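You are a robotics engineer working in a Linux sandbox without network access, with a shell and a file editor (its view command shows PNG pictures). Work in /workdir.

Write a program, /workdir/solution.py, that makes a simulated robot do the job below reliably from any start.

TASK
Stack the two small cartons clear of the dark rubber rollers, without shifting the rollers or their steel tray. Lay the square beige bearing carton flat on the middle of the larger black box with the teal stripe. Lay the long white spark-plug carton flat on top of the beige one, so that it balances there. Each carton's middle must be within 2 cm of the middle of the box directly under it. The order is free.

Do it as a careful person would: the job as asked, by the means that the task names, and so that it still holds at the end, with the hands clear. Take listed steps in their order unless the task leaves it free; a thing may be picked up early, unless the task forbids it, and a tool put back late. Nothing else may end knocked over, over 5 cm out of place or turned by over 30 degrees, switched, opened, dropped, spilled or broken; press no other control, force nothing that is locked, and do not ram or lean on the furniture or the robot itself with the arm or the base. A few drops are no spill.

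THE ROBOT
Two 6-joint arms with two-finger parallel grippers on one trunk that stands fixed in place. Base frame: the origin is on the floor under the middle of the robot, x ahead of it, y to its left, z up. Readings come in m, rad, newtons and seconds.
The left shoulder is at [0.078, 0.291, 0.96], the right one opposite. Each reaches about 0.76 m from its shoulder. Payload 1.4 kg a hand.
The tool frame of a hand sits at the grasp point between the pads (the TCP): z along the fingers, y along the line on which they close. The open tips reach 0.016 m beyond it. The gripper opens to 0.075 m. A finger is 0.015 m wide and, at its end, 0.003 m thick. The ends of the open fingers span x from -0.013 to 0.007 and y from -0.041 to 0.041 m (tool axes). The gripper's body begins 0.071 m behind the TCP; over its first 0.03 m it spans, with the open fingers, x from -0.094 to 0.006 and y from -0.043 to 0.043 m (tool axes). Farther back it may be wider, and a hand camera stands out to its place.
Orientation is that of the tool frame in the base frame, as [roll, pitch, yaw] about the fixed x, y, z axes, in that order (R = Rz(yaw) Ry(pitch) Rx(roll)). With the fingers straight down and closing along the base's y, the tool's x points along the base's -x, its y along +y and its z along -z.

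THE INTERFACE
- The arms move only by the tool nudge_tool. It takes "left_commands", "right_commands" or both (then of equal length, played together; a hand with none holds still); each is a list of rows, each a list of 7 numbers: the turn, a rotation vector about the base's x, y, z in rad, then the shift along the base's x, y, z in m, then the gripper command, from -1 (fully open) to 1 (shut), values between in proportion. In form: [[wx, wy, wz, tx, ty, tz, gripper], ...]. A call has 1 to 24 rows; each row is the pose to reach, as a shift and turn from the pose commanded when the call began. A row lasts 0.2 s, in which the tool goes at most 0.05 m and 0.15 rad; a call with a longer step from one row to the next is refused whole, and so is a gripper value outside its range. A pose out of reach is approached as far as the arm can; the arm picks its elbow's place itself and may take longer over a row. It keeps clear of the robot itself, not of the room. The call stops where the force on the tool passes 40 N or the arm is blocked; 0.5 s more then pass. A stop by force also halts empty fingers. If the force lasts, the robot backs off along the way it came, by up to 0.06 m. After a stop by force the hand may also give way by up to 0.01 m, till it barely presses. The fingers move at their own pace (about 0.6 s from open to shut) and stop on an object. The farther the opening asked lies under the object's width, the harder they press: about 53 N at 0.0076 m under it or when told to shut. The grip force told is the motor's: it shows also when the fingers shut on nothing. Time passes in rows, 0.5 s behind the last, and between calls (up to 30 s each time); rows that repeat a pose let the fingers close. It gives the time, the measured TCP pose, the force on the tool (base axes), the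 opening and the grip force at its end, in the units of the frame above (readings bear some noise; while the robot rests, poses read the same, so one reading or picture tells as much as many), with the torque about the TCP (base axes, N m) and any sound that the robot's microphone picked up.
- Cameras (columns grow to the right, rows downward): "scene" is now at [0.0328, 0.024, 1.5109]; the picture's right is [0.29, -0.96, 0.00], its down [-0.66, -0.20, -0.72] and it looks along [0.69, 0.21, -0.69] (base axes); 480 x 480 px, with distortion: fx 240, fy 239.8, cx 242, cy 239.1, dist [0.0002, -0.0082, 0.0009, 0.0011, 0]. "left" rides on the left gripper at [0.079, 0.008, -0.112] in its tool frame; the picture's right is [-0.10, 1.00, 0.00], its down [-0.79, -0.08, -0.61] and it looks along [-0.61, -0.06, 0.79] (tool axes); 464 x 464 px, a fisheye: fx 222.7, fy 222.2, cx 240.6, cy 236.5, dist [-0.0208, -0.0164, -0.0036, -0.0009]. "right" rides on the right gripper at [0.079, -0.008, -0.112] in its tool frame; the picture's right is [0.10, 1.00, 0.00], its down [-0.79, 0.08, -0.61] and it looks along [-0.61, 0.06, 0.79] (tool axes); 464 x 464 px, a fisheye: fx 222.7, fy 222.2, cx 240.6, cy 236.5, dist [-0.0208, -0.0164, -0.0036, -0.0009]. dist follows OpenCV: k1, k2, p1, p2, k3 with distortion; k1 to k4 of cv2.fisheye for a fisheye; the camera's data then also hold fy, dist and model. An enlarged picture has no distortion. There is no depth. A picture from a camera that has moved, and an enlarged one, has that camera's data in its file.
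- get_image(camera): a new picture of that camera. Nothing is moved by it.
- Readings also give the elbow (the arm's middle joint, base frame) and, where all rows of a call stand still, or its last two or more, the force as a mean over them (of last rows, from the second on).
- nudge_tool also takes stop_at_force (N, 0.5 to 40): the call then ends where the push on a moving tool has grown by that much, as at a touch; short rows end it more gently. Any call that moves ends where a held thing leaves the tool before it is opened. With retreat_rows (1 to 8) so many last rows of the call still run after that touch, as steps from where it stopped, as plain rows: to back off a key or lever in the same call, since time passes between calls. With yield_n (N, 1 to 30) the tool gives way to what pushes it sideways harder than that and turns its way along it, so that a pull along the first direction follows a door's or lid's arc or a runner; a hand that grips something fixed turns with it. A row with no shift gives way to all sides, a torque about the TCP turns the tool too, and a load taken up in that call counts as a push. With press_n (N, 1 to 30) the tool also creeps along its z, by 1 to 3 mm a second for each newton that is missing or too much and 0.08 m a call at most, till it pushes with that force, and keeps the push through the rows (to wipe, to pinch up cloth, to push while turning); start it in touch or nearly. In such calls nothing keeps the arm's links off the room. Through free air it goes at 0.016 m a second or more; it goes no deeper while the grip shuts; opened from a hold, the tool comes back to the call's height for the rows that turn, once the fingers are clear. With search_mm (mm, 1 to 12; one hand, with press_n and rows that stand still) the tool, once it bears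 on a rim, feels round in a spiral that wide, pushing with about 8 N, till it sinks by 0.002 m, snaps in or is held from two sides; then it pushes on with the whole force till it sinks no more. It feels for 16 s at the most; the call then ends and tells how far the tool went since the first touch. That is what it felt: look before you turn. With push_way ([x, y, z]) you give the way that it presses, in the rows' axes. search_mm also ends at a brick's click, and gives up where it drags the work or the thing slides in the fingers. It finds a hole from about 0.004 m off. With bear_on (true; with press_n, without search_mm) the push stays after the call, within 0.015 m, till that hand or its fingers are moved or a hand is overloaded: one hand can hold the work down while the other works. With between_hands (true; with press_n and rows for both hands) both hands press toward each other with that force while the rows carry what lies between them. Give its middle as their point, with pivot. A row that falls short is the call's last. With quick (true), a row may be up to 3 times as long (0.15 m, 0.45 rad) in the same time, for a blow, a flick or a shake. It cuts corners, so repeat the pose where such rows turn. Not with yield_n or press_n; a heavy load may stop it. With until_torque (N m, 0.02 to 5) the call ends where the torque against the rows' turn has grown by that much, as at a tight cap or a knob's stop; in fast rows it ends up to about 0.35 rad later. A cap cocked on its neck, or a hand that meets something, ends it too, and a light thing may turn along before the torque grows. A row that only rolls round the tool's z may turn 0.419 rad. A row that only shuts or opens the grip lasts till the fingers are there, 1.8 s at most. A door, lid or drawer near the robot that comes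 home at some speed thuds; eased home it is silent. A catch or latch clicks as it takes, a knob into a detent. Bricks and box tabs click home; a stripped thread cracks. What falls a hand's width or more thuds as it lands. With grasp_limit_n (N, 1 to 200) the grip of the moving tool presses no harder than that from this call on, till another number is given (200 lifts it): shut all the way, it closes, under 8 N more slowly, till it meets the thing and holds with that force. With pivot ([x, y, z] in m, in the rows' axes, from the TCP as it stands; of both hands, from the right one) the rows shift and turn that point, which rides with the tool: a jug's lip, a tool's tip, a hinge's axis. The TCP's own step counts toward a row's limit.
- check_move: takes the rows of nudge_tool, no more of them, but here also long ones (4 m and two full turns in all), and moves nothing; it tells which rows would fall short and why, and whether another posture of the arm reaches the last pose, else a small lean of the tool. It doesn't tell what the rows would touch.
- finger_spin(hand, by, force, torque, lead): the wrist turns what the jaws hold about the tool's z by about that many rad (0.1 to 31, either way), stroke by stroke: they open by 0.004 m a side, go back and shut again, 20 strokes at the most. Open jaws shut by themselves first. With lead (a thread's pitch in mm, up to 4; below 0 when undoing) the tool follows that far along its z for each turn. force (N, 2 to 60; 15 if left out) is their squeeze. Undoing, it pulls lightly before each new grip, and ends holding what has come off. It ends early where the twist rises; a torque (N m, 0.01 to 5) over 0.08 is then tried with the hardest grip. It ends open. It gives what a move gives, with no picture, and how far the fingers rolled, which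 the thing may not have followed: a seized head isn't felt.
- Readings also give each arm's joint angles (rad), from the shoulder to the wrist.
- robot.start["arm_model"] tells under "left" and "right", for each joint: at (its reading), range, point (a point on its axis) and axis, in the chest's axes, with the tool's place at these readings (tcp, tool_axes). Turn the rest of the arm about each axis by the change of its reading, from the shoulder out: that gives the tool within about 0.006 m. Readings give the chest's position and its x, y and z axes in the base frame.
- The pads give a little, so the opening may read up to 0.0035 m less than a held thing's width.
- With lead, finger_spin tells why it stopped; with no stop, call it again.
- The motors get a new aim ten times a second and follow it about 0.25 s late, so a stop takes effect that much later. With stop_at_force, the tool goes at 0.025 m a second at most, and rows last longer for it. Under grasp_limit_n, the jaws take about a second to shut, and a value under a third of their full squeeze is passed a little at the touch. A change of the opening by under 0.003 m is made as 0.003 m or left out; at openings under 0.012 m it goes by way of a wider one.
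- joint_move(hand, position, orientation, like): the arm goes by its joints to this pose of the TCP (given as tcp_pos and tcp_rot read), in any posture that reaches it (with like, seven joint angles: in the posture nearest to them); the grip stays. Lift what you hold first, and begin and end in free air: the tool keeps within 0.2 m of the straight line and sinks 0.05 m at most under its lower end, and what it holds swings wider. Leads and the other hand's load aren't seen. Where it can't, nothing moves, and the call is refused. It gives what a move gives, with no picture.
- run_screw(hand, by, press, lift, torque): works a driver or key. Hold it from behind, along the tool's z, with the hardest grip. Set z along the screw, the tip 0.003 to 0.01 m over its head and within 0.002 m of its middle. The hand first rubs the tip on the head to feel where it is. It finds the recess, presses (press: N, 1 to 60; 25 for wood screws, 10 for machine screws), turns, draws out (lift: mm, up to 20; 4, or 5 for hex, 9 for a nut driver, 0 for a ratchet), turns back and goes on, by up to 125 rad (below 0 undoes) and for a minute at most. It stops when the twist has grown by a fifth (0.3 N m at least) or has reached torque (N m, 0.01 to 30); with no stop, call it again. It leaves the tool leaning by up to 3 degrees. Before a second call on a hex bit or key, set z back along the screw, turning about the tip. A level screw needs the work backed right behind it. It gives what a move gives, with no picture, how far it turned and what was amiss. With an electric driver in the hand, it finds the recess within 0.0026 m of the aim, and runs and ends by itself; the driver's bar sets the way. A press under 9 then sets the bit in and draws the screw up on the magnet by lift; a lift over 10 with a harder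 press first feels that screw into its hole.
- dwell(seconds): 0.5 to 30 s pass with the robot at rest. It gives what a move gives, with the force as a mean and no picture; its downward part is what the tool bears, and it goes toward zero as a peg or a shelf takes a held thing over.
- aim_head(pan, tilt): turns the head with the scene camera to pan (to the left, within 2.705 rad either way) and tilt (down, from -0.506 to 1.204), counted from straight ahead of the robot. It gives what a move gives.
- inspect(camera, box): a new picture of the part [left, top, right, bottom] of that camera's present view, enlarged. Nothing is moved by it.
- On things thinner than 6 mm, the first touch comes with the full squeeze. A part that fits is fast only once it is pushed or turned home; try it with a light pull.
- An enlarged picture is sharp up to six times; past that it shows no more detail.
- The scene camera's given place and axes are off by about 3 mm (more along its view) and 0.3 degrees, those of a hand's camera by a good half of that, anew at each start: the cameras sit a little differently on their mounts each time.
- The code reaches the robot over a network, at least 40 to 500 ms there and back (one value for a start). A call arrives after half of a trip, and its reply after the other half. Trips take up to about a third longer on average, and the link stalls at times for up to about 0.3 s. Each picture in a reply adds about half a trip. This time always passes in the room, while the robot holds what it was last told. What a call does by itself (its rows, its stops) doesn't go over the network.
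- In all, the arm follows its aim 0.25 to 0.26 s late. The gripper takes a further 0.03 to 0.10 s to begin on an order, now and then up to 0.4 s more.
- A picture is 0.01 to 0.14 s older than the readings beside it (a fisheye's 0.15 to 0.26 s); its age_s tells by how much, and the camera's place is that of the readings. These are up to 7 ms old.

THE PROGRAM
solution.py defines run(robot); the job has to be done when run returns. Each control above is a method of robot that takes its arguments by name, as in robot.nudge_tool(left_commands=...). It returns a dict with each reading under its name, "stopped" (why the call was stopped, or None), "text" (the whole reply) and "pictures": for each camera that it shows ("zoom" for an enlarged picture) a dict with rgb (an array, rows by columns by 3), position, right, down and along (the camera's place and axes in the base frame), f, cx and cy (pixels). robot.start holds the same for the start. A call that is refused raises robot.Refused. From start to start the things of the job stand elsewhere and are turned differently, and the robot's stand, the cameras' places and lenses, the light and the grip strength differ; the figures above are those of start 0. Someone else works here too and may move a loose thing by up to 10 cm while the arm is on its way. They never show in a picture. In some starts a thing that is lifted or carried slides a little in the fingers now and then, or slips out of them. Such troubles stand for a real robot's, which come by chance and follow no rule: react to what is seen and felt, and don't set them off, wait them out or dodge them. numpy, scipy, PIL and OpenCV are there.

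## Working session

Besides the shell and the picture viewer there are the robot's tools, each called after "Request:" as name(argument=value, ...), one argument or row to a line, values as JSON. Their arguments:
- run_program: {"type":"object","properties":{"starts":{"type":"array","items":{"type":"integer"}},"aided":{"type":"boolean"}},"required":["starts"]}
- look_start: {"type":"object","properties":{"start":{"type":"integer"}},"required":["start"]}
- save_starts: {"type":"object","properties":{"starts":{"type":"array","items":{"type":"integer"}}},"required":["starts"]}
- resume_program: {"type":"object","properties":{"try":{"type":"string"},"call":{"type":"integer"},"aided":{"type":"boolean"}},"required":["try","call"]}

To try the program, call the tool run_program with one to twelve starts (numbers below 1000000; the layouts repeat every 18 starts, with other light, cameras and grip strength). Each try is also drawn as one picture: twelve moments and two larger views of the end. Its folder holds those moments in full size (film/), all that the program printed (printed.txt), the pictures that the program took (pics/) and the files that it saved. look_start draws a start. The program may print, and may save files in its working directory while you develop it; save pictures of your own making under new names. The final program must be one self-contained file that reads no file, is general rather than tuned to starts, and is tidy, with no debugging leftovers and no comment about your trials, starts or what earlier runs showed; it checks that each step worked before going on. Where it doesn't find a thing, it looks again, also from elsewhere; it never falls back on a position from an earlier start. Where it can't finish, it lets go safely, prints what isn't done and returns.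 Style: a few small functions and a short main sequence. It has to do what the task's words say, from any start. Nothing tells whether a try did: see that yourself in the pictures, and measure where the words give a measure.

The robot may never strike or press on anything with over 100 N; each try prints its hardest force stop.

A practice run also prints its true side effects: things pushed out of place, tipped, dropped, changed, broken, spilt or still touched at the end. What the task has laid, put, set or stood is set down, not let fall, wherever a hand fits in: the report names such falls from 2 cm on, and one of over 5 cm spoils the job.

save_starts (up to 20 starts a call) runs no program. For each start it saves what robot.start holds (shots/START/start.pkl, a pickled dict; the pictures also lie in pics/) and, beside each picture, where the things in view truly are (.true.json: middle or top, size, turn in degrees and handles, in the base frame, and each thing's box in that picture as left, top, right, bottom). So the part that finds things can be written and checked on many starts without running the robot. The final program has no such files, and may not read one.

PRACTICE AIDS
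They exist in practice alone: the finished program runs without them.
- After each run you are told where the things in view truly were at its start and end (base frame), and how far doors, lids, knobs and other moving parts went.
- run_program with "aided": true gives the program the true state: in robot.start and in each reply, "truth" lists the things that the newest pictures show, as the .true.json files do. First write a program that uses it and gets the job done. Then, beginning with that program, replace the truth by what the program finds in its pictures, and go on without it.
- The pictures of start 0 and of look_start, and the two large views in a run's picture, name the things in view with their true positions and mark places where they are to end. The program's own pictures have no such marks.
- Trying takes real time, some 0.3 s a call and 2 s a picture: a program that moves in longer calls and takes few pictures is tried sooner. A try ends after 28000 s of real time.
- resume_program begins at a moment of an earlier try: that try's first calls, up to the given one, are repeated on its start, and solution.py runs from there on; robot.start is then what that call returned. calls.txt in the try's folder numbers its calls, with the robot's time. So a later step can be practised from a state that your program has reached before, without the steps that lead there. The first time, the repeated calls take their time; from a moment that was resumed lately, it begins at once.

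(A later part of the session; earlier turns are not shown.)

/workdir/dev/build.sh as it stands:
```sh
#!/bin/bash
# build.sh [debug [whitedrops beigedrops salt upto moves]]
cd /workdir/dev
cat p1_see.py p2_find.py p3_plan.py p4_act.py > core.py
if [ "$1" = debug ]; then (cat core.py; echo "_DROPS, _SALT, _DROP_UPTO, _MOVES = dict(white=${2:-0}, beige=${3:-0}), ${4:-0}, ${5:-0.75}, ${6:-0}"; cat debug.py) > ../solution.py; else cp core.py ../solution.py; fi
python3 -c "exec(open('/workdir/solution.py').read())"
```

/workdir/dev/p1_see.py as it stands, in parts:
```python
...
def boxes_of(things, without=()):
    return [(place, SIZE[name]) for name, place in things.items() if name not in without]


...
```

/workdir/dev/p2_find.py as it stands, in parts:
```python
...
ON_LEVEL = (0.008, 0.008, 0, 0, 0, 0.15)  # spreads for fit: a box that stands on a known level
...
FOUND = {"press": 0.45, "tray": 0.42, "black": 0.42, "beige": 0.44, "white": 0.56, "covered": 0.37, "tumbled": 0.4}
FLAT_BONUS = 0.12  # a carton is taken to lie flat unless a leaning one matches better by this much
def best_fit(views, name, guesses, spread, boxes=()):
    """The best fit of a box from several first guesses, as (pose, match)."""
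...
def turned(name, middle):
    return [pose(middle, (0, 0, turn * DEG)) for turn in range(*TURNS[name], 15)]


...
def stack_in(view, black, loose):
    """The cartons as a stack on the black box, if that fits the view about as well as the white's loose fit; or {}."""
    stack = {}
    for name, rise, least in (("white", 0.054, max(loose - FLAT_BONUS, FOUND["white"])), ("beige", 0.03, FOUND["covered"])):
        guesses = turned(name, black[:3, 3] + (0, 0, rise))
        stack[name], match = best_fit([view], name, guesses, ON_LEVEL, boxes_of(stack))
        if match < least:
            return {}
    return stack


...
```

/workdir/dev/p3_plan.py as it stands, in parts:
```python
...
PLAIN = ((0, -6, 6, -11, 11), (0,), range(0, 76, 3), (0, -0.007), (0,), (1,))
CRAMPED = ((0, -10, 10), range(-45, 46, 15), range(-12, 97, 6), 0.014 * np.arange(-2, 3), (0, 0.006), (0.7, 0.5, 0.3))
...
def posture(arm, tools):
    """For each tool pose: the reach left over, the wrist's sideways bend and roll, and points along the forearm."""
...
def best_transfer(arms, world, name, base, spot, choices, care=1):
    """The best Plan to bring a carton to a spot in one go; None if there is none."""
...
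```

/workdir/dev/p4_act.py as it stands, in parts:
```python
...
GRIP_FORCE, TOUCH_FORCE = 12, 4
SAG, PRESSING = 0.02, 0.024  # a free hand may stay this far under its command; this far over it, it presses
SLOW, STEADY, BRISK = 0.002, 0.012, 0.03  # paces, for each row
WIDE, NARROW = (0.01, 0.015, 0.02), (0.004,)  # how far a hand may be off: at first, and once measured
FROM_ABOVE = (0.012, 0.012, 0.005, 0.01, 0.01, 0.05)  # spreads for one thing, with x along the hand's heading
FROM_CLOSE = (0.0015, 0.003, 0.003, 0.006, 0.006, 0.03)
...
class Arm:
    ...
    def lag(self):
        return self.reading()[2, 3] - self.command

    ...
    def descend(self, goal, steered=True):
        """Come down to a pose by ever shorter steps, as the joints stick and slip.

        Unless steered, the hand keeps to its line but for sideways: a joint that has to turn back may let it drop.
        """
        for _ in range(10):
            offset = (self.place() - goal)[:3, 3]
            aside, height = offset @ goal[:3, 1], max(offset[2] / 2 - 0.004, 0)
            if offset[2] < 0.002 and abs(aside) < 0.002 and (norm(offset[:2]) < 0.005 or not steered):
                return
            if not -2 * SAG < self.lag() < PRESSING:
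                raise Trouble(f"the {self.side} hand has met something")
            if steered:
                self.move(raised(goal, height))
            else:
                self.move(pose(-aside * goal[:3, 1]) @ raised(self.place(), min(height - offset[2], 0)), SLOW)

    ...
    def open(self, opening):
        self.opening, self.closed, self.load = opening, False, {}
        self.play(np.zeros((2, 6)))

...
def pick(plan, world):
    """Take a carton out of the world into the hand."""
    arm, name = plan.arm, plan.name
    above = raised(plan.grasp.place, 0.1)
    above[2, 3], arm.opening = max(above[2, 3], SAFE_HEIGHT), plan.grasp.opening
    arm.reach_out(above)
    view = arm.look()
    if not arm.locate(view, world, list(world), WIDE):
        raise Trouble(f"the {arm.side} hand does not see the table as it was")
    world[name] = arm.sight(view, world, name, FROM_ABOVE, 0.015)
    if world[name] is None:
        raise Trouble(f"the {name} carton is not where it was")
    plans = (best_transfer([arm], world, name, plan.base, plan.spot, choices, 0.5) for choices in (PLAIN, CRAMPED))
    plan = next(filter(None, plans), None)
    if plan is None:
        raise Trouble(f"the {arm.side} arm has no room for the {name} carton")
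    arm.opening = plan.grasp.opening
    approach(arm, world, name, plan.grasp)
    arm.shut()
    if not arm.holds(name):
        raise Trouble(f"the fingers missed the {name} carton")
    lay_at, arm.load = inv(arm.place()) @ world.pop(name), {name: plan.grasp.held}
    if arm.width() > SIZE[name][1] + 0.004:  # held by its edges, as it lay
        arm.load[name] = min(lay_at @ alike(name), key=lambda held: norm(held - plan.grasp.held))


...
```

```bash
cd /workdir/dev; cat p3_plan.py; ls ../ ../runs 2>/dev/null | head -60
```

```text
# ---------------------------------------------------------------- planning

SHOULDER = {"left": (0.06, 0.3, 0.96), "right": (0.06, -0.3, 0.96)}
UPPER_ARM, FOREARM = 0.264, 0.252
WRIST = (-0.044, 0, -0.166)  # in the tool frame
# Balls (x, y, z, radius) in the tool frame that fill a finger (y from its pad) and the rest of the hand.
FINGER = np.array([(x, r, z, r) for z, r, back in (
    (0.014, 0.002, -0.008), (0.005, 0.003, -0.012), (-0.005, 0.004, -0.018), (-0.015, 0.005, -0.025),
    (-0.027, 0.007, -0.035), (-0.04, 0.009, -0.05), (-0.06, 0.012, -0.08)) for x in (0.007 - r, back)])
HAND = np.array([(x, y, -0.085, 0.024) for x in (-0.015, -0.072) for y in (-0.025, 0.025)] + [
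    (0.05, 0, -0.125, 0.012), (-0.044, 0, -0.13, 0.035), (-0.044, 0, -0.18, 0.045), (-0.11, 0, -0.17, 0.035)])
CAMERA = {"left": (0.088, 0.008, -0.124, 0.016), "right": (0.088, -0.008, -0.124, 0.016)}
WIDEST = 0.075
OPENING = {"beige": WIDEST, "white": 0.056}
TIP_DEPTH = 0.0055  # how far the fingertips reach down past a carton's middle
# Grasps to choose from: the pads' yaw and roll against the carton's sides and the fingers' tilt (degrees),
# the shift along the carton, how much shallower than TIP_DEPTH, and the share of the usual gap beside it.
PLAIN = ((0, -6, 6, -11, 11), (0,), range(0, 76, 3), (0, -0.007), (0,), (1,))
CRAMPED = ((0, -10, 10), range(-45, 46, 15), range(-12, 97, 6), 0.014 * np.arange(-2, 3), (0, 0.006), (0.7, 0.5, 0.3))

# place is the tool's pose; held is the carton's pose in the tool frame once the pads have squared it up.
Grasp = namedtuple("Grasp", "cost place opening held")
Plan = namedtuple("Plan", "arm name grasp base spot landing")


def tool(place, heading, tilt):
    """Tool pose with level pads, its fingers leaning from straight down by tilt toward the heading."""
    return pose(place, (0, 0, heading)) @ pose(turn=(0, np.pi - tilt, 0))


def raised(tools, height):
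    """Tool pose(s) on the way up from a grasp, along the pads: higher and a little nearer to the robot."""
    back = unit(np.cross((0, 0, 1), tools[..., :3, 1]))
    return pose(height * (0.35 * back + np.cross(tools[..., :3, 1], back))) @ tools


def posture(arm, tools):
    """For each tool pose: the reach left over, the wrist's sideways bend and roll, and points along the forearm."""
    tools, up = tools @ inv(arm.error), np.array([0, 0, 1])
    centre = apply(tools, np.array([WRIST]))[:, 0] - SHOULDER[arm.side]
    out = unit(centre * (1, 1, 0))
    across = np.cross(up, out)
    bend = (tools[:, :3, 2] * across).sum(1)
    link = unit(tools[:, :3, 2] - bend[:, None] * across)
    roll = np.arccos((np.cross(across, link) * tools[:, :3, 0]).sum(1).clip(-1, 1))
    wrist = centre - 0.074 * link - 0.02 * out
    span = norm(wrist, axis=1)
    fold = np.arccos(((UPPER_ARM ** 2 + span ** 2 - FOREARM ** 2) / (2 * UPPER_ARM * span)).clip(-1, 1))
    rise = (np.arcsin(wrist[:, 2] / span) + fold)[:, None]
    elbow = UPPER_ARM * (np.cos(rise) * out + np.sin(rise) * up)
    forearm = np.linspace(elbow, wrist, 6, axis=1) + (0.02 * out + SHOULDER[arm.side])[:, None]
    return UPPER_ARM + FOREARM - span, abs(np.arcsin(bend)), roll, forearm


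def room(arm, tools, opening, obstacles):
    """For each tool pose, the gap that the fingers keep from the solids, and that of the rest of the arm."""
    finger = FINGER + np.outer(opening, (0, 0.5, 0, 0))[:, None]
    fingers, hand = np.hstack([finger, finger * (1, -1, 1, 1)]), np.vstack([HAND, CAMERA[arm.side]])
    gaps = [(distance(apply(tools, balls[..., :3]), obstacles) - balls[..., 3]).min(1) for balls in (fingers, hand)]
    return gaps[0], np.minimum(gaps[1], distance(posture(arm, tools)[3], obstacles).min(1) - 0.04)


def strain(arm, tools, opening, obstacles, care):
    """How awkward it is to come down to each tool pose; infinite where the margins (times care) are not kept."""
    spare, bend, roll, _ = posture(arm, tools)
    cost = ramp(spare, 0.03, 0.005) + 0.6 * bend ** 2 + 0.3 * roll ** 2
    cost[(spare < 0.003 + 0.004 * care) | (bend > 1.2) | (roll > 1.85)] = np.inf
    for height in (0, 0.03, 0.07):
        left = np.isfinite(cost)
        if left.any():
            fingers, rest = room(arm, raised(tools[left], height), np.broadcast_to(opening, cost.shape)[left], obstacles)
            tight = (fingers < 0.002 * care - 0.001) | (rest < 0.004 + 0.006 * care)
            cost[left] += np.where(tight, np.inf, ramp(fingers, 0.004, 0) + 2 * ramp(rest, 0.03, 0.005) ** 2)
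    return cost


def grasps(arm, world, name, choices, care=1):
    """The Grasps by which an arm can take a carton by two sides, best first."""
    half, sides = SIZE[name] / 2, range(0, 360, 90 if name == "beige" else 180)
    side, yaw, roll, tilt, along, shallow, share = np.array(list(product(sides, *choices))).T
    sin, cos = np.sin(tilt * DEG), np.cos(tilt * DEG)
    square = pose(np.c_[along - 0.007 * sin, 0 * sin, 0.016 * cos + 0.007 * sin + shallow - TIP_DEPTH],
                  np.outer(np.pi - tilt * DEG, (0, 1, 0)))
    tools = world[name] @ pose(turn=np.outer(side + yaw, (0, 0, DEG))) @ pose(turn=np.outer(roll, (DEG, 0, 0))) @ square
    across = 2 * (half[1] * np.cos(roll * DEG) + half[2] * abs(np.sin(roll * DEG)))
    opening = np.minimum(across + share * (OPENING[name] - 2 * half[1]), WIDEST)
    cost = (yaw / 10) ** 2 + abs(roll) / 20 + ((tilt - 35) / 50) ** 2 + 50 * abs(along) + 120 * shallow + 3 * (1 - share)
    firm = (abs(along) < half[0] - 0.012) & ((abs(roll) <= 15) | (shallow == 0) & (name == "white"))
    cost[~firm] = np.inf
    cost[firm] += strain(arm, tools[firm], opening[firm], solids(world, [name]), care)
    return [Grasp(cost[i], tools[i], opening[i], inv(square[i])) for i in np.argsort(cost) if np.isfinite(cost[i])]


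def landings(name, held, spot):
    """Tool poses that set a held carton on a spot, flat or one edge first, with the cost of that lean."""
    askew = np.arctan2(-held[1, 2], held[1, 1])
    rolls = np.linspace(0, askew, 4) if abs(askew) > 8 * DEG else [0]
    turn, tip, roll = np.array(list(product(np.arange(0, 360, 10) * DEG, np.arange(-10, 11, 5) * DEG, rolls))).T
    flat = pose(spot + (0, 0, SIZE[name][2] / 2), np.outer(turn, (0, 0, 1)))
    cartons = flat @ pose(turn=np.outer(tip, (0, 1, 0))) @ pose(turn=np.outer(roll, (1, 0, 0)))
    points = apply(cartons, skin(name))
    cartons[:, :3, 3] += (apply(flat, skin(name)) - points)[range(len(flat)), points[..., 2].argmin(1)]
    return cartons @ inv(held), 1.2 * (tip / (10 * DEG)) ** 2 + 3 * abs(roll)


def best_landing(arm, world, name, held, spot, care, near=None):
    """The best way to set a held carton on a spot, as (cost, tool pose); near: a pose to keep to if it can."""
    tools, cost = landings(name, held, spot)
    if near is not None:
        cost = cost + 7 * norm((tools - near)[:, :3, :3], axis=(1, 2))
    cost = cost + strain(arm, tools, OPENING[name], solids(world, [name]), care)
    return cost.min(), tools[cost.argmin()]


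def best_transfer(arms, world, name, base, spot, choices, care=1):
    """The best Plan to bring a carton to a spot in one go; None if there is none."""
    best, limit = None, np.inf
    for arm in arms:
        tried = []
        for grasp in grasps(arm, world, name, choices, care):
            if grasp.cost < limit and len(tried) < 40 and not any(np.allclose(grasp.held, held) for held in tried):
                tried.append(grasp.held)
                cost, landing = best_landing(arm, world, name, grasp.held, spot, care)
                if grasp.cost + cost < limit:
                    best, limit = Plan(arm, name, grasp, base, spot, landing), grasp.cost + cost
    return best


def free_spots(world, name):
    """Places on the table with room for a carton, those that suit both arms first."""
    radius = norm(SIZE[name][:2]) / 2
    ranges = (np.arange(radius + 0.01 - half, half - radius, 0.02) for half in SIZE["table"][:2] / 2)
    spots = top_of(world, "table") + np.array(list(product(*ranges, [0])))
    gaps = distance(spots + (0, 0, 0.01), solids(world, [name, "table"])) - radius
    farthest = np.max([norm((spots - shoulder)[:, :2], axis=1) for shoulder in SHOULDER.values()], 0)
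    return [spots[i] for i in np.argsort(farthest - 2 * gaps.clip(0, 0.04)) if gaps[i] > 0.015]


def set_aside(arms, world, name, goal, choices):
    """A Plan that brings a carton to a place on the table from which it can go on to its goal; or None."""
    able = [arm for arm in arms if grasps(arm, world, name, choices)]
    for spot in free_spots(world, name)[:40]:
        plan = best_transfer(able, world, name, "table", spot, choices)
        if plan:
            after = levelled(plan.landing @ plan.grasp.held, spot + (0, 0, SIZE[name][2] / 2))
            if best_transfer(arms, {**world, name: after}, name, BASE[name], goal, PLAIN):
                return plan
    return None


def white_in_the_way(arms, world):
    """Whether the white carton lies on the beige one or on the black box, or keeps the hands from the beige one."""
    gaps = [norm((world["white"] - world[other])[:2, 3]) for other in ("beige", "black")]
    if world["white"][2, 3] > TABLE_TOP + 0.03 and (gaps[0] < 0.05 or gaps[1] < 0.09):
        return True
    cleared = {name: place for name, place in world.items() if name != "white"}
    for choices, things in product((PLAIN, CRAMPED), (world, cleared)):
        if any(grasps(arm, things, "beige", choices) for arm in arms):
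            return things is cleared
    return False


def next_step(arms, world):
    """The Plan for what is to be moved next."""
    based = rests_on(world, "beige")
    name = "white" if based or white_in_the_way(arms, world) else "beige"
    direct = based or name == "beige"
    goal = top_of(world, BASE[name]) if direct else top_of(world, "black") + (0, 0, SIZE["beige"][2])
    for choices in (PLAIN, CRAMPED):
        plan = direct and best_transfer(arms, world, name, BASE[name], goal, choices)
        plan = plan or set_aside(arms, world, name, goal, choices)
        if plan:
            return plan
    raise Trouble(f"no hand can get at the {name} carton")
../:
dev
pics
runs
shots
solution.py
start0

../runs:
002_start0
003_start0
004_start102
004_start20
004_start3
004_start41
004_start62
004_start83
005_start0
006_start0
007_start1
007_start2
007_start22
007_start3
007_start47
007_start60
008_start47
009_start10
009_start12
009_start13
009_start4
009_start47
009_start5
009_start60
009_start7
009_start8
009_start9
010_start1001
010_start11
010_start14
010_start15
010_start16
010_start17
010_start2002
010_start3003
010_start40004
010_start50005
010_start6
010_start600006
011_start2002
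011_start3
012_start0
012_start1
012_start11
012_start13
012_start2
012_start2002
012_start600006
012_start8
013_start12
```

```bash
cd /workdir/dev; cat tr.sh; cat debug.py | head -150; ls ../runs | tail -30
```

```text
#!/bin/bash
# tr.sh rundir from to : condensed trace
grep -v ' find \| settle \| park to' $1/trace.txt | sed -n "${2:-1},${3:-999}p" | sed 's/  */ /g; s/\[ /[/g; s/\. / /g; s/\.\]/]/g; s/stopped in row//; s/the commanded pose is now the measured one//' | cut -c1-200


# ======================================================= DEBUG WRAPPER (not in the final program)
import pickle as _pk, sys as _sys, traceback as _tb
np.set_printoptions(precision=1, suppress=True, linewidth=200)
_LOG, _VIEWS, _OUT = [], [], []
def _p(*a): _OUT.append(' '.join(str(x) for x in a))
_fit, _run, _settle = fit, run, settle
def _idx(view):
    if not any(v is view.camera for v in _VIEWS): _VIEWS.append(view.camera)
    return [i for i, v in enumerate(_VIEWS) if v is view.camera][0]
def _ori(P): return Rotation.from_matrix(P[:3, :3]).as_euler('ZYX', degrees=True)
def fit(views, things, frame, spread, boxes=(), names=None):
    move, match = _fit(views, things, frame, spread, boxes, names)
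    every, things, view = dict(things), {n: things[n] for n in names or things}, views[0]
    idx = _idx(view)
    who = _sys._getframe(1).f_code.co_name
    if who in ('best_fit', 'compare'): who = _sys._getframe(2).f_code.co_name
    if who in ('stack_in', 'find_tumbled'): who = 'find'
    _LOG.append(dict(kind='fit', who=who, view=idx, eye=view.eye, axes=view.axes, things=dict(things), frame=frame, spread=spread, boxes=list(boxes), move=move, match=match, every=every))
    if who != 'find':
        m = inv(frame) @ move @ frame
        _p(f'    v{idx} {who} {"+".join(things) if len(things)==1 else "all"} {match:.2f} d', m[:3, 3] * 1000, Rotation.from_matrix(m[:3, :3]).as_rotvec() / DEG)
    return move, match
_tumbled = find_tumbled
def find_tumbled(views, world, name, middle):
    place, match = _tumbled(views, world, name, middle); boxes = boxes_of(world, [name])
    for v in views: _LOG.append(dict(kind='find', view=_idx(v), eye=v.eye, axes=v.axes, things={name: place}, move=np.eye(4), match=match, who='tumbled'))
    _LOG.append(dict(kind='tumbled', views=[(_idx(v), v.eye, v.axes) for v in views], name=name, middle=middle, boxes=boxes, place=place, match=match))
    _p(f'    TUMBLED v{[_idx(v) for v in views]} {name} {match:.2f}', place[:3, 3] * 1000, _ori(place))
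    return place, match
_find = find
def find(view, name, *a, **k):
    place, match = _find(view, name, *a, **k)
    _LOG.append(dict(kind='find', view=len(_VIEWS) - 1, eye=view.eye, axes=view.axes, things={name: place}, move=np.eye(4), match=match, who='found'))
    _p(f'    v{len(_VIEWS)-1} find {name} {match:.2f}', place[:3, 3] * 1000, Rotation.from_matrix(place[:3, :3]).as_euler('ZYX', degrees=True))
    return place, match
_stack = stack_in
def stack_in(view, black, loose):
    n = len(_LOG); r = _stack(view, black, loose)
    _p('    stack', bool(r), *[f"{k} {max([e['match'] for e in _LOG[n:] if k in e['things']], default=0):.2f}" for k in CARTONS], f'loose {loose:.2f}')
    return r
_survey = survey
def survey(*a):
    w = _survey(*a)
    _LOG.append(dict(kind='world', world=dict(w)))
    _p('WORLD', *[f'{n} {w[n][:3, 3] * 1000} {_ori(w[n]).round() if n in CARTONS else ""}' for n in w if n not in ('table', 'press')])
    return w
_next = next_step
def next_step(arms, world):
    s = _next(arms, world)
    _p('STEP', (s.arm.side, s.name, s.spot * 1000), s.base, f'cost {s.grasp.cost:.1f} open {s.grasp.opening*1000:.0f} rel', _ori(inv(world[s.name]) @ s.grasp.place @ s.grasp.held), *[f'{a.side} err {a.error[:3,3]*1000} {Rotation.from_matrix(a.error[:3, :3]).as_rotvec() / DEG}' for a in arms])
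    return s
_move = Arm.move
def _mv(self, goal, *a, **k):
    n = self.robot.n
    try: _move(self, goal, *a, **k)
    finally:
        s, t = difference(goal, self.place())
        _p(f'  {self.reply["clock"]:.0f}s #{self.robot.n} {self.side[0]} {_sys._getframe(2 if _sys._getframe(1).f_code.co_name in ("glide", "descend", "reach_out") else 1).f_code.co_name} to', goal[:3, 3] * 1000, f'hd {np.degrees(np.arctan2(-goal[0,1],goal[1,1])):.0f} tl {np.degrees(np.arccos(-goal[2,2])):.0f} x{self.robot.n-n} off', s * 1000, f'{norm(t)/DEG:.1f} lag {self.lag()*1000:.0f} w {self.width()*1000:.1f} F', np.array(self.reply[self.side + '_force']))
Arm.move = _mv
class _Spy:
    def __init__(self, robot): self.robot, self.start, self.Refused, self.n = robot, robot.start, robot.Refused, 0
    def __getattr__(self, name):
        def call(**k):
            r = getattr(self.robot, name)(**k); self.n += 1
            _LOG.append(dict(kind='call', name=name, args=k, n=self.n, reply={a: b for a, b in r.items() if a != 'pictures'}))
            if r.get('stopped'): _p('  STOPPED', r['stopped'])
            if 'stop_at_force' in k:
                h = [x for x in k if 'commands' in x][0].split('_')[0]; _p('  sink', (np.array(r[h + '_tcp_pos']) - self.last[h + '_tcp_pos']) * 1000, 'F', np.array(self.last[h + '_force']), np.array(r[h + '_force']))
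            if 'clock' in r: self.last = r
            for line in r['text'].split('\n'):
                if 'sound' in line or 'heard' in line: _p('  ', line)
            if 'grasp_limit_n' in k:
                h = [x for x in k if 'commands' in x][0].split('_')[0]; _p('  shut', r[h + '_width'], r[h + '_grasp_force'])
            if r.get('truth') and name == 'get_image' and (k['camera'] != 'scene' or True):
                _p('      truth', *[f'{t["name"][:5]} {np.array(t["centre"])*1000} {t["yaw"]:.0f}/{t["tilt"]}' for t in r['truth'] if t['name'][:5] in ('beari', 'spark', 'brake')])
            return r
        return call
# injected drops: the fingers open for a moment in a random stage of a carry
_DROP = {}
_carry, _play = carry, Arm.play
def carry(arm, world, name, landing):
    if _DROP['left'].get(name, 0) > 0 and landing[2, 3] > .835:
        _DROP['left'][name] -= 1
        _DROP['at'] = _DROP['rng'].uniform(0.02, _DROP_UPTO) * norm((landing - arm.place())[:2, 3]); _DROP['from'] = arm.reading()[:3, 3]
    _carry(arm, world, name, landing)
    _DROP.pop('at', None)
def _pl(self, steps, **options):
    if 'at' in _DROP and self.load:
        gone = norm((self.reading()[:3, 3] + np.asarray(steps)[:, 3:] - _DROP['from'])[:, :2], axis=1)
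        if gone.max() > _DROP['at']:
            k = int(np.argmax(gone > _DROP.pop('at'))); steps = [*steps, steps[-1], steps[-1], steps[-1], steps[-1]]
            rows = [[*map(float, s), 1 - 2 * min(self.width() + .014, .075) / .075 if k <= i < k + 3 else 1.0] for i, s in enumerate(steps)]
            _p('  INJECTED DROP row', k)
            self.reply = self.robot.nudge_tool(**{f"{self.side}_commands": rows}); self.command = self.reading()[2, 3]
            return self.reply['stopped']
    return _play(self, steps, **options)
Arm.play = _pl
# simulated moves by someone else: the belief is shifted instead of the thing
_pick, _approach = pick, approach
def _shift(world, names):
    r = _DROP['rng']
    for _ in range(100):
        a = r.uniform(0, 7); d = r.uniform(0.02, 0.1) * np.array([np.cos(a), np.sin(a), 0])
        new = {n: pose(d) @ world[n] for n in names}
        if all(distance(apply(new[n], skin(n)), solids(world, [*names, 'table'])).min() > (0.01 if 'black' in names else -0.012) for n in names): break
    world.update(new); _p('  INJECTED MOVE', names, d * 1000); return d
def pick(plan, world):
    mode = _DROP['moves'].get(plan.name) if plan.base != 'table' else None
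    names = ['black'] + ['beige'] * (plan.name == 'white')
    if mode == 'before': plan.spot[:] += _shift(world, names); _DROP['moves'].pop(plan.name)
    if mode == 'self': _shift(world, [plan.name]); _DROP['moves'].pop(plan.name)
    _pick(plan, world)
    if mode == 'after': plan.spot[:] += _shift(world, names); _DROP['moves'].pop(plan.name)
def approach(arm, world, name, grasp):
    if _DROP['moves'].get(name) == 'late':
        _DROP['moves'].pop(name); grasp.place[:3, 3] += _shift(world, [name])
    _approach(arm, world, name, grasp)
import builtins as _b
def print(*a): _p('PRINT', *a); _b.print(*a)
def run(robot):
    _DROP.update(left=dict(_DROPS), rng=np.random.default_rng(int(abs(robot.start['pictures']['scene']['position'][0]) * 1e7) + _SALT))
    _DROP['moves'] = {n: _DROP['rng'].choice(['before', 'after', 'self', 'late']) for n in CARTONS} if _MOVES else {}; _p('MOVES', _DROP['moves'])
    try: _run(_Spy(robot))
    except Exception: _p(_tb.format_exc()); raise
    finally:
        open('trace.txt', 'w').write('\n'.join(_OUT) + '\n')
        _pk.dump((_LOG, _VIEWS), open('log.pkl', 'wb'))
014_start3003
014_start600006
014_start8
014_start9
015_start16
015_start3
015_start6
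016_start16
016_start6
017_start16
017_start3
017_start6
018_start1
018_start11
018_start15
018_start16
018_start4
018_start600006
019_start10
019_start12
019_start2
019_start5
019_start6
019_start9
020_start0
020_start1
020_start13
020_start15
020_start3
020_start9
```

```bash
cd /workdir/dev; cat summ.py; cat rollers.py; awk 'length>120{print FILENAME": "FNR": "length}' p1_see.py p2_find.py p3_plan.py p4_act.py
```

```text
"""summ.py runprefix : one line per run from log.pkl"""
import pickle,glob,sys,numpy as np,re
for d in sorted(glob.glob(f'/workdir/runs/{sys.argv[1]}_*')):
    LOG,V=pickle.load(open(d+'/log.pkl','rb')); T=open(d+'/trace.txt').read()
    first,last={},{}
    for e in LOG:
        if e['kind']=='call':
            for t in e['reply'].get('truth') or []:
                k=t['name'][:5]
                if k=='handl':
                    ks=[q for q in first if q.startswith('handl') and abs(first[q][1]-t['centre'][1])<.015]; k=ks[0] if ks else f'handl{len(first)}'
                first.setdefault(k,np.array(t['centre'])); last[k]=np.array(t['centre'])
    mv={k:round(1000*np.linalg.norm(last[k]-first[k])) for k in first if k[:5] in('handl','steel','brake')}
    steps=re.findall(r"STEP \('(.)\w+', '(..)\w+'.*?\) (..)",T)
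    print(d.split('_')[-1],' '.join(f'{a}:{b}>{c}' for a,b,c in steps),'| moved',{k:v for k,v in mv.items() if v>1},'| slips',T.count('STOPPED stopped in row') and len(re.findall(r'STOPPED.*left the tool',T)))
import pickle,sys,numpy as np
for d in sys.argv[1:]:
    LOG,V=pickle.load(open(d+'/log.pkl','rb')); prev={}
    for e in LOG:
        if e['kind']=='call':
            for t in e['reply'].get('truth') or []:
                if t['name'][:5] in('handl','steel'):
                    k=next((q for q in prev if q[0]==t['name'][:5] and abs(q[1]-t['centre'][1])<.015),(t['name'][:5],t['centre'][1]))
                    now=(*t['centre'],t['yaw'])
                    if k in prev and np.abs(np.subtract(now,prev[k]))[:3].max()>.0012: print(d[-12:],'#',e['n'],k,prev[k],'->',now)
                    if k not in prev or np.abs(np.subtract(now,prev[k]))[:3].max()>.0012: prev[k]=now
p2_find.py: 85: 124
p3_plan.py: 73: 121
p3_plan.py: 89: 121
```

```bash
cd /workdir/dev; grep -h -B1 ' shut ' ../runs/019_*/trace.txt ../runs/020_*/trace.txt | grep approach | sed 's/  */ /g' | cut -c1-150; echo; ./tr.sh ../runs/020_start9 | grep -n 'approach\|STEP\|PRINT\|shut' | sed -n 1,60p
```

```text
 39s #27 l approach to [632.9 -21.1 852.9] hd -6 tl 50 x1 off [ 1.1 -0.3 -1.2] 0.1 lag 4 w 75.0 F [-7. 5.1 -0.1]
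 112s #77 l approach to [531.7 -40.5 862.3] hd -1 tl 39 x1 off [-0.1 1. -1.9] 0.2 lag 7 w 55.7 F [-1.1 1. 0.5]
 196s #124 l approach to [526.6 -25. 857.7] hd -1 tl 43 x1 off [-0.5 0.2 -0.2] 0.1 lag 8 w 58.7 F [-2.5 1.6 0.8]
 271s #164 l approach to [518.3 -26.1 859.3] hd -2 tl 47 x1 off [ 0.8 -1.2 0.9] 0.3 lag 9 w 58.3 F [-2.1 2.5 1.6]
 33s #22 l approach to [637.8 29.3 851.5] hd -10 tl 46 x1 off [ 0.5 -0.4 0.5] 0.2 lag 5 w 74.9 F [-6.1 3.7 0.3]
 99s #69 l approach to [531.5 8.8 864.6] hd -0 tl 32 x1 off [ 0.7 0.4 -0.1] 0.2 lag 6 w 57.0 F [-1.9 0.8 1.1]
 171s #110 l approach to [530.4 9.2 864.7] hd -1 tl 29 x1 off [-2.1 0.4 -3.9] 0.8 lag 5 w 56.2 F [-5.5 4.1 -0.6]
 244s #152 l approach to [528.9 47.6 863.5] hd -1 tl 29 x1 off [-0.2 0.6 -0. ] 0.2 lag 9 w 55.9 F [-2.2 0.5 0.8]
 316s #193 l approach to [512.6 99.1 826.2] hd 3 tl 30 x1 off [-0.1 0.7 -1.1] 0.1 lag 5 w 37.2 F [-6.2 1.9 1.2]
 32s #20 r approach to [636.3 -75.1 854.1] hd -1 tl 39 x1 off [0. 0.4 1.4] 0.1 lag 6 w 75.0 F [-7.2 -2.2 -0.3]
 105s #71 l approach to [534.9 -92.7 861.7] hd -1 tl 47 x1 off [-1. 0.7 -2.4] 0.4 lag 6 w 56.1 F [-3.8 2.7 0.3]
 185s #114 l approach to [527. -74.8 856.6] hd -1 tl 41 x1 off [-1.2 -0.4 -0.3] 0.0 lag 6 w 59.2 F [-4.8 5.1 0.3]
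 32s #21 l approach to [639.1 -18.4 849.7] hd -10 tl 46 x1 off [-0.5 -0. 0.2] 0.2 lag 6 w 75.0 F [-8.2 3.6 1.2]
 100s #71 l approach to [528. -37.6 861.6] hd -1 tl 41 x1 off [-1.5 0.8 -2.2] 0.5 lag 3 w 57.0 F [-5.9 4.7 0.4]
 206s #137 l approach to [645. 103.7 858.8] hd -5 tl 57 x1 off [ 0.1 -0.1 -1.5] 0.3 lag 6 w 57.3 F [-2.7 0.7 1.7]
 31s #20 r approach to [574.6 -87.9 862.9] hd -0 tl 32 x1 off [ 0. -0.2 1.1] 0.1 lag 6 w 56.0 F [-3.7 -1.8 0.8]
 98s #68 r approach to [676.7 -70.4 851.1] hd -2 tl 49 x1 off [ 0.5 -0. 0. ] 0.1 lag 3 w 74.6 F [-7.8 -3.2 0. ]
 160s #113 r approach to [ 534.8 -244.7 823.4] hd 10 tl 53 x1 off [1.2 0.1 0.3] 0.2 lag -0 w 55.8 F [-4.3 -0.9 2.2]
 254s #170 r approach to [576.9 -32.1 862.5] hd 23 tl 55 x1 off [-0.5 -0.5 -1.5] 0.2 lag 2 w 56.3 F [-4.6 -2.5 0.7]
 133s #79 r approach to [640.9 -69.3 850.8] hd -10 tl 52 x1 off [-1.5 -0.3 -2.9] 0.6 lag 7 w 75.0 F [-3.2 -1.1 0.9]
 228s #140 l approach to [526.7 -88.8 862.9] hd -1 tl 46 x1 off [-0. 0.5 0.2] 0.1 lag 5 w 56.1 F [-6.1 4.8 0.6]
 307s #184 l approach to [524.2 -70.6 859.4] hd -1 tl 41 x1 off [ 0.3 0.8 -0.8] 0.3 lag 8 w 59.4 F [-2.7 2.6 1.3]
 32s #23 l approach to [642.4 -20. 851.1] hd -11 tl 53 x1 off [-1.2 0.6 -0.5] 0.2 lag 7 w 75.0 F [-4.2 1.3 1.3]
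 478s #255 l approach to [615.8 62.2 824.1] hd -85 tl 39 x1 off [1.1 1.3 1.8] 0.3 lag 11 w 63.4 F [-4.8 3.1 2.1]
 568s #315 l approach to [534.1 -40.4 861.5] hd -0 tl 44 x1 off [-0.1 1. -1.8] 0.2 lag 5 w 56.8 F [-2.9 1.4 0.4]
 38s #21 l approach to [636.7 28.3 853.9] hd -6 tl 45 x1 off [-0.7 -0.2 -0.8] 0.1 lag 2 w 75.0 F [-7.3 3.7 -0.2]
 164s #76 l approach to [637.5 30.3 853.7] hd -10 tl 46 x1 off [-0.2 -0.4 0.8] 0.1 lag 4 w 75.0 F [-2.1 0.6 1. ]
 276s #134 l approach to [533.9 8.2 862.5] hd -1 tl 32 x1 off [1.8 0.6 1.8] 0.3 lag 5 w 56.6 F [-3.3 1.3 0.2]
 32s #20 l approach to [631.8 -22.6 853.8] hd -11 tl 47 x1 off [-0.9 -0.5 -0.7] 0.2 lag 6 w 74.9 F [-7.1 3.4 0.3]
 144s #78 l approach to [637. 38.7 845.1] hd -63 tl 50 x1 off [ 0.1 0.1 -1.1] 0.1 lag 5 w 72.1 F [-5.3 2.7 0.4]
 561s #295 l approach to [544.8 88.4 821.4] hd -56 tl 41 x1 off [-0.1 0.1 -0.7] 0.2 lag 2 w 74.9 F [-5.1 2.4 1.8]
 651s #354 l approach to [527.3 -42.5 863.3] hd -1 tl 40 x1 off [-0. -0.4 0.5] 0.0 lag 9 w 57.0 F [-1.4 0.9 1.4]
 32s #22 r approach to [630.6 -72.4 858. ] hd -0 tl 37 x1 off [-0.7 -0.5 -2.9] 0.2 lag 9 w 74.9 F [-4.4 -1.3 0.6]
 148s #89 l approach to [607.4 25.6 817.2] hd -47 tl 36 x1 off [ 0.3 1.1 -0.7] 0.0 lag 3 w 74.9 F [-4.3 2.7 0.7]
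 238s #148 r approach to [525.2 -90.4 861.7] hd -1 tl 47 x1 off [1.3 0. 1. ] 0.2 lag 5 w 56.9 F [-0.3 0.9 1.5]
 32s #20 r approach to [584.7 -92.8 861.9] hd -0 tl 44 x1 off [-1.1 -0.7 -3.6] 0.4 lag 2 w 56.0 F [-4.2 -1.4 0.9]
 102s #66 r approach to [691.5 -75.7 851.6] hd 4 tl 49 x1 off [-0.6 0.1 -1.3] 0.2 lag 3 w 74.5 F [-8. -2.7 0.6]
 242s #138 r approach to [615.7 55.7 843. ] hd 88 tl 44 x1 off [ 1.6 0.1 -0.6] 0.2 lag 5 w 74.8 F [-7.5 -5.5 -0.2]
 365s #199 r approach to [604.9 46.7 842.5] hd 87 tl 44 x1 off [0.9 0.9 0.1] 0.5 lag 6 w 75.0 F [-7.6 -4.4 -0.1]
 651s #334 r approach to [597.9 50.8 838.2] hd 88 tl 42 x1 off [ 1.1 1.2 -0.2] 0.3 lag 7 w 74.8 F [-6.8 -3.7 -0.4]
 747s #391 r approach to [605.1 21.4 824.3] hd 28 tl 53 x1 off [-0.3 0.5 0.4] 0.2 lag 4 w 57.1 F [-4.3 -2.8 1.6]
 32s #22 r approach to [631.8 -71.6 855.4] hd -2 tl 42 x1 off [ 1. -0. -0.1] 0.2 lag 7 w 75.0 F [-0.6 0.3 0.8]

5:STEP ('right', 'beige', array([639 , 123.8, 840 ])) black cost 2.5 open 75 rel [90 0 -0] left err [0 0 0] [0 0 0] right err [0 0 0] [0 0 0]
11: 19s #10 r approach to [605.9 -68.4 939 ] hd -1 tl 43 x1 off [1.4 0.8 2.8] 0.9 lag 8 w 75.0 F [5.4 3.5 3.9]
12: 20s #11 r approach to [611.8 -69.1 922.1] hd -1 tl 43 x1 off [-0.3 0.1 0.7] 0.4 lag 9 w 75.0 F [-1.5 -0.9 1.3]
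13: 21s #12 r approach to [615.1 -69.4 912.5] hd -1 tl 43 x1 off [-0.1 0 0.4] 0.4 lag 9 w 75.0 F [-0.4 0.6 1.3]
14: 22s #13 r approach to [615.9 -69.5 910.3] hd -1 tl 43 x1 off [0.3 -0.1 0.4] 0.4 lag 10 w 75.0 F [-2 0.4 0.7]
17: 26s #17 r approach to [622.7 -70.3 890.9] hd -1 tl 43 x1 off [0.7 0.1 -0.7] 0.2 lag 8 w 75.0 F [5.6 1.7 1.2]
18: 26s #18 r approach to [626.1 -70.6 881.2] hd -1 tl 43 x1 off [-0.9 -0 -0.7] 0.6 lag 7 w 75.0 F [0.3 0.2 1.3]
21: 31s #21 r approach to [630.2 -71.4 863.2] hd -1 tl 42 x1 off [-1.1 0.3 -0.2] 0.3 lag 7 w 75.0 F [-3.3 -0.5 0.7]
22: 32s #22 r approach to [631.8 -71.6 855.4] hd -2 tl 42 x1 off [1 -0 -0.1] 0.2 lag 7 w 75.0 F [-0.6 0.3 0.8]
23: shut 0.055 16.0
35:PRINT Looking again: the beige carton is no longer in the hand.
57:PRINT Looking again: no hand can get at the beige carton.
79:STEP ('left', 'beige', array([639 , 123.8, 840 ])) black cost 4.4 open 72 rel [-0 0 -15] left err [-2.9 2.5 -1.9] [-1.5 -0.4 0.6] right err [-0.6 7.6 -8.3] [1.6 -4.3 -0.2]
85:PRINT Looking again: the left arm has no room for the beige carton.
107:STEP ('left', 'beige', array([639 , 123.8, 840 ])) black cost 4.5 open 72 rel [180 0 -15] left err [-2.8 2.2 -2.1] [-1.5 -0.3 0.5] right err [-0.3 7.7 -8.1] [1.6 -4.4 -0.2]
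113:PRINT Looking again: the left arm has no room for the beige carton.
135:PRINT Looking again: no hand can get at the beige carton.
157:STEP ('left', 'beige', array([639.1, 123.8, 840 ])) black cost 4.5 open 72 rel [90 0 -15] left err [-3.5 1.9 -1.9] [-1.6 -0.2 0.5] right err [-0.9 8.1 -8.6] [1.6 -4.3 -0.3]
163:PRINT Looking again: the left arm has no room for the beige carton.
185:PRINT Looking again: no hand can get at the beige carton.
207:STEP ('left', 'beige', array([639 , 123.8, 840 ])) black cost 4.4 open 72 rel [-10 0 -15] left err [-2.9 2.2 -1.6] [-1.6 -0.4 0.5] right err [-0.3 8.2 -8.4] [1.7 -4.5 -0.2]
213: 575s #282 l approach to [597.2 34.1 916.7] hd 13 tl 45 x1 off [0.8 0.7 3.2] 0.4 lag 8 w 72.0 F [0.8 -0.9 2.2]
214: 576s #283 l approach to [606.3 30.1 894.8] hd 13 tl 45 x1 off [-3 1.8 -5.9] 1.0 lag 2 w 72.0 F [-7 3 -0.5]
215: 577s #284 l approach to [612.5 27.3 879.8] hd 13 tl 45 x1 off [0.6 0.3 0.9] 0.2 lag 3 w 72.0 F [-7.2 3.5 -0.3]
218: 580s #287 l approach to [620.3 23.8 860.8] hd 13 tl 45 x1 off [-0.5 -0.1 0.2] 0.2 lag 3 w 72.0 F [-6.6 3.9 0.4]
219: 581s #288 l approach to [624.2 22.1 851.4] hd 13 tl 45 x1 off [-0.2 -0.1 -0.2] 0.3 lag 3 w 72.0 F [-7.4 3.8 0.6]
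222: 585s #291 l approach to [630.9 19.1 834.7] hd 13 tl 44 x1 off [0.5 -0.5 0.6] 0.3 lag 4 w 72.0 F [-7.6 3.3 0 ]
223: 587s #292 l approach to [634.8 17.6 826.7] hd 13 tl 45 x1 off [1.2 -1.6 4.4] 0.7 lag 8 w 72.0 F [-6.6 4.4 0.9]
224: 588s #293 l approach to [637.5 17.8 825.2] hd 13 tl 45 x1 off [1.4 -2.9 4.8] 0.8 lag 13 w 71.8 F [-3.6 1.3 2.4]
225: 590s #294 l approach to [639.7 18.2 824.8] hd 12 tl 46 x1 off [2.5 -3.1 5.3] 0.7 lag 18 w 71.8 F [-3.3 0.4 2.9]
226: 592s #295 l approach to [642.9 18.8 824.7] hd 12 tl 46 x1 off [3.1 -4.7 5.7] 1.4 lag 24 w 71.8 F [3.6 -4.6 3.3]
227:PRINT Looking again: the left hand has met something.
249:PRINT Looking again: no hand can get at the beige carton.
271:STEP ('left', 'beige', array([635.1, 129.6, 840 ])) black cost 4.8 open 68 rel [180 0 -15] left err [-3.2 2.3 -1.2] [-1.6 -0.3 0.6] right err [-0.5 7.6 -8.7] [1.6 -4.4 -0.3]
277:PRINT Looking again: the left arm has no room for the beige carton.
299:PRINT Looking again: no hand can get at the beige carton.
321:PRINT Looking again: no hand can get at the beige carton.
343:PRINT Not done: the beige carton does not lie on the middle of the black box.
344:PRINT Not done: the white carton does not lie on the middle of the beige box.
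```

```bash
cd /workdir/dev; cp p2_find.py old/p2_v021.py; cp p3_plan.py old/p3_v021.py; cp p4_act.py old/p4_v021.py
python3 - <<'EOF'
import re
def sub(path, old, new):
    s = open(path).read(); assert s.count(old) == 1, (path, old, s.count(old)); open(path, 'w').write(s.replace(old, new))
sub('p4_act.py', "FROM_ABOVE = (0.012, 0.012, 0.005,", "FROM_ABOVE = (0.012, 0.012, 0.0025,")
sub('p4_act.py', """SAG, PRESSING = 0.02, 0.024  # a free hand may stay this far under its command; this far over it, it presses
""", """SAG = 0.02  # a free hand may stay this far under its command
TOUCHING, PRESSING = 0.012, 0.024  # this far over it, something may hold it up; this far, something does
""")
sub('p4_act.py', """            if not -2 * SAG < self.lag() < PRESSING:
""", """            if offset[2] < 0.006 and self.lag() > TOUCHING and not steered:
                return
            if not -2 * SAG < self.lag() < PRESSING:
""")
sub('p4_act.py', """    plans = (best_transfer([arm], world, name, plan.base, plan.spot, choices, 0.5) for choices in (PLAIN, CRAMPED))
    plan = next(filter(None, plans), None)
""", """    ways = product((0.5, 0), (PLAIN, CRAMPED))
    plans = (best_transfer([arm], world, name, plan.base, plan.spot, choices, care) for care, choices in ways)
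    plan = next(filter(None, plans), None)
""")
sub('p2_find.py', """    stack = {}
    for name, rise, least in (("white", 0.054, max(loose - FLAT_BONUS, FOUND["white"])), ("beige", 0.03, FOUND["covered"])):
        guesses = turned(name, black[:3, 3] + (0, 0, rise))
        stack[name], match = best_fit([view], name, guesses, ON_LEVEL, boxes_of(stack))
        if match < least:
""", """    stack, least = {}, {"white": max(loose - FLAT_BONUS, FOUND["white"]), "beige": FOUND["covered"]}
    for name, rise in (("white", 0.054), ("beige", 0.03)):
        guesses = turned(name, black[:3, 3] + (0, 0, rise))
        stack[name], match = best_fit([view], name, guesses, ON_LEVEL, boxes_of(stack))
        if match < least[name]:
""")
sub('p3_plan.py', """    spare, bend, roll, _ = posture(arm, tools)
""", """    spare, bend, roll, _ = posture(arm, tools)
    opening = np.broadcast_to(opening, spare.shape)
""")
sub('p3_plan.py', "np.broadcast_to(opening, cost.shape)[left], obstacles)", "opening[left], obstacles)")
sub('p3_plan.py', """    cost = (yaw / 10) ** 2 + abs(roll) / 20 + ((tilt - 35) / 50) ** 2 + 50 * abs(along) + 120 * shallow + 3 * (1 - share)
""", """    cost = (yaw / 10) ** 2 + abs(roll) / 20 + ((tilt - 35) / 50) ** 2
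    cost += 50 * abs(along) + 120 * shallow + 3 * (1 - share)
""")
EOF
awk 'length>120{print FILENAME": "FNR": "length}' p1_see.py p2_find.py p3_plan.py p4_act.py
./build.sh debug 0 1 0 0.75 0
```

```text
(no output)
```

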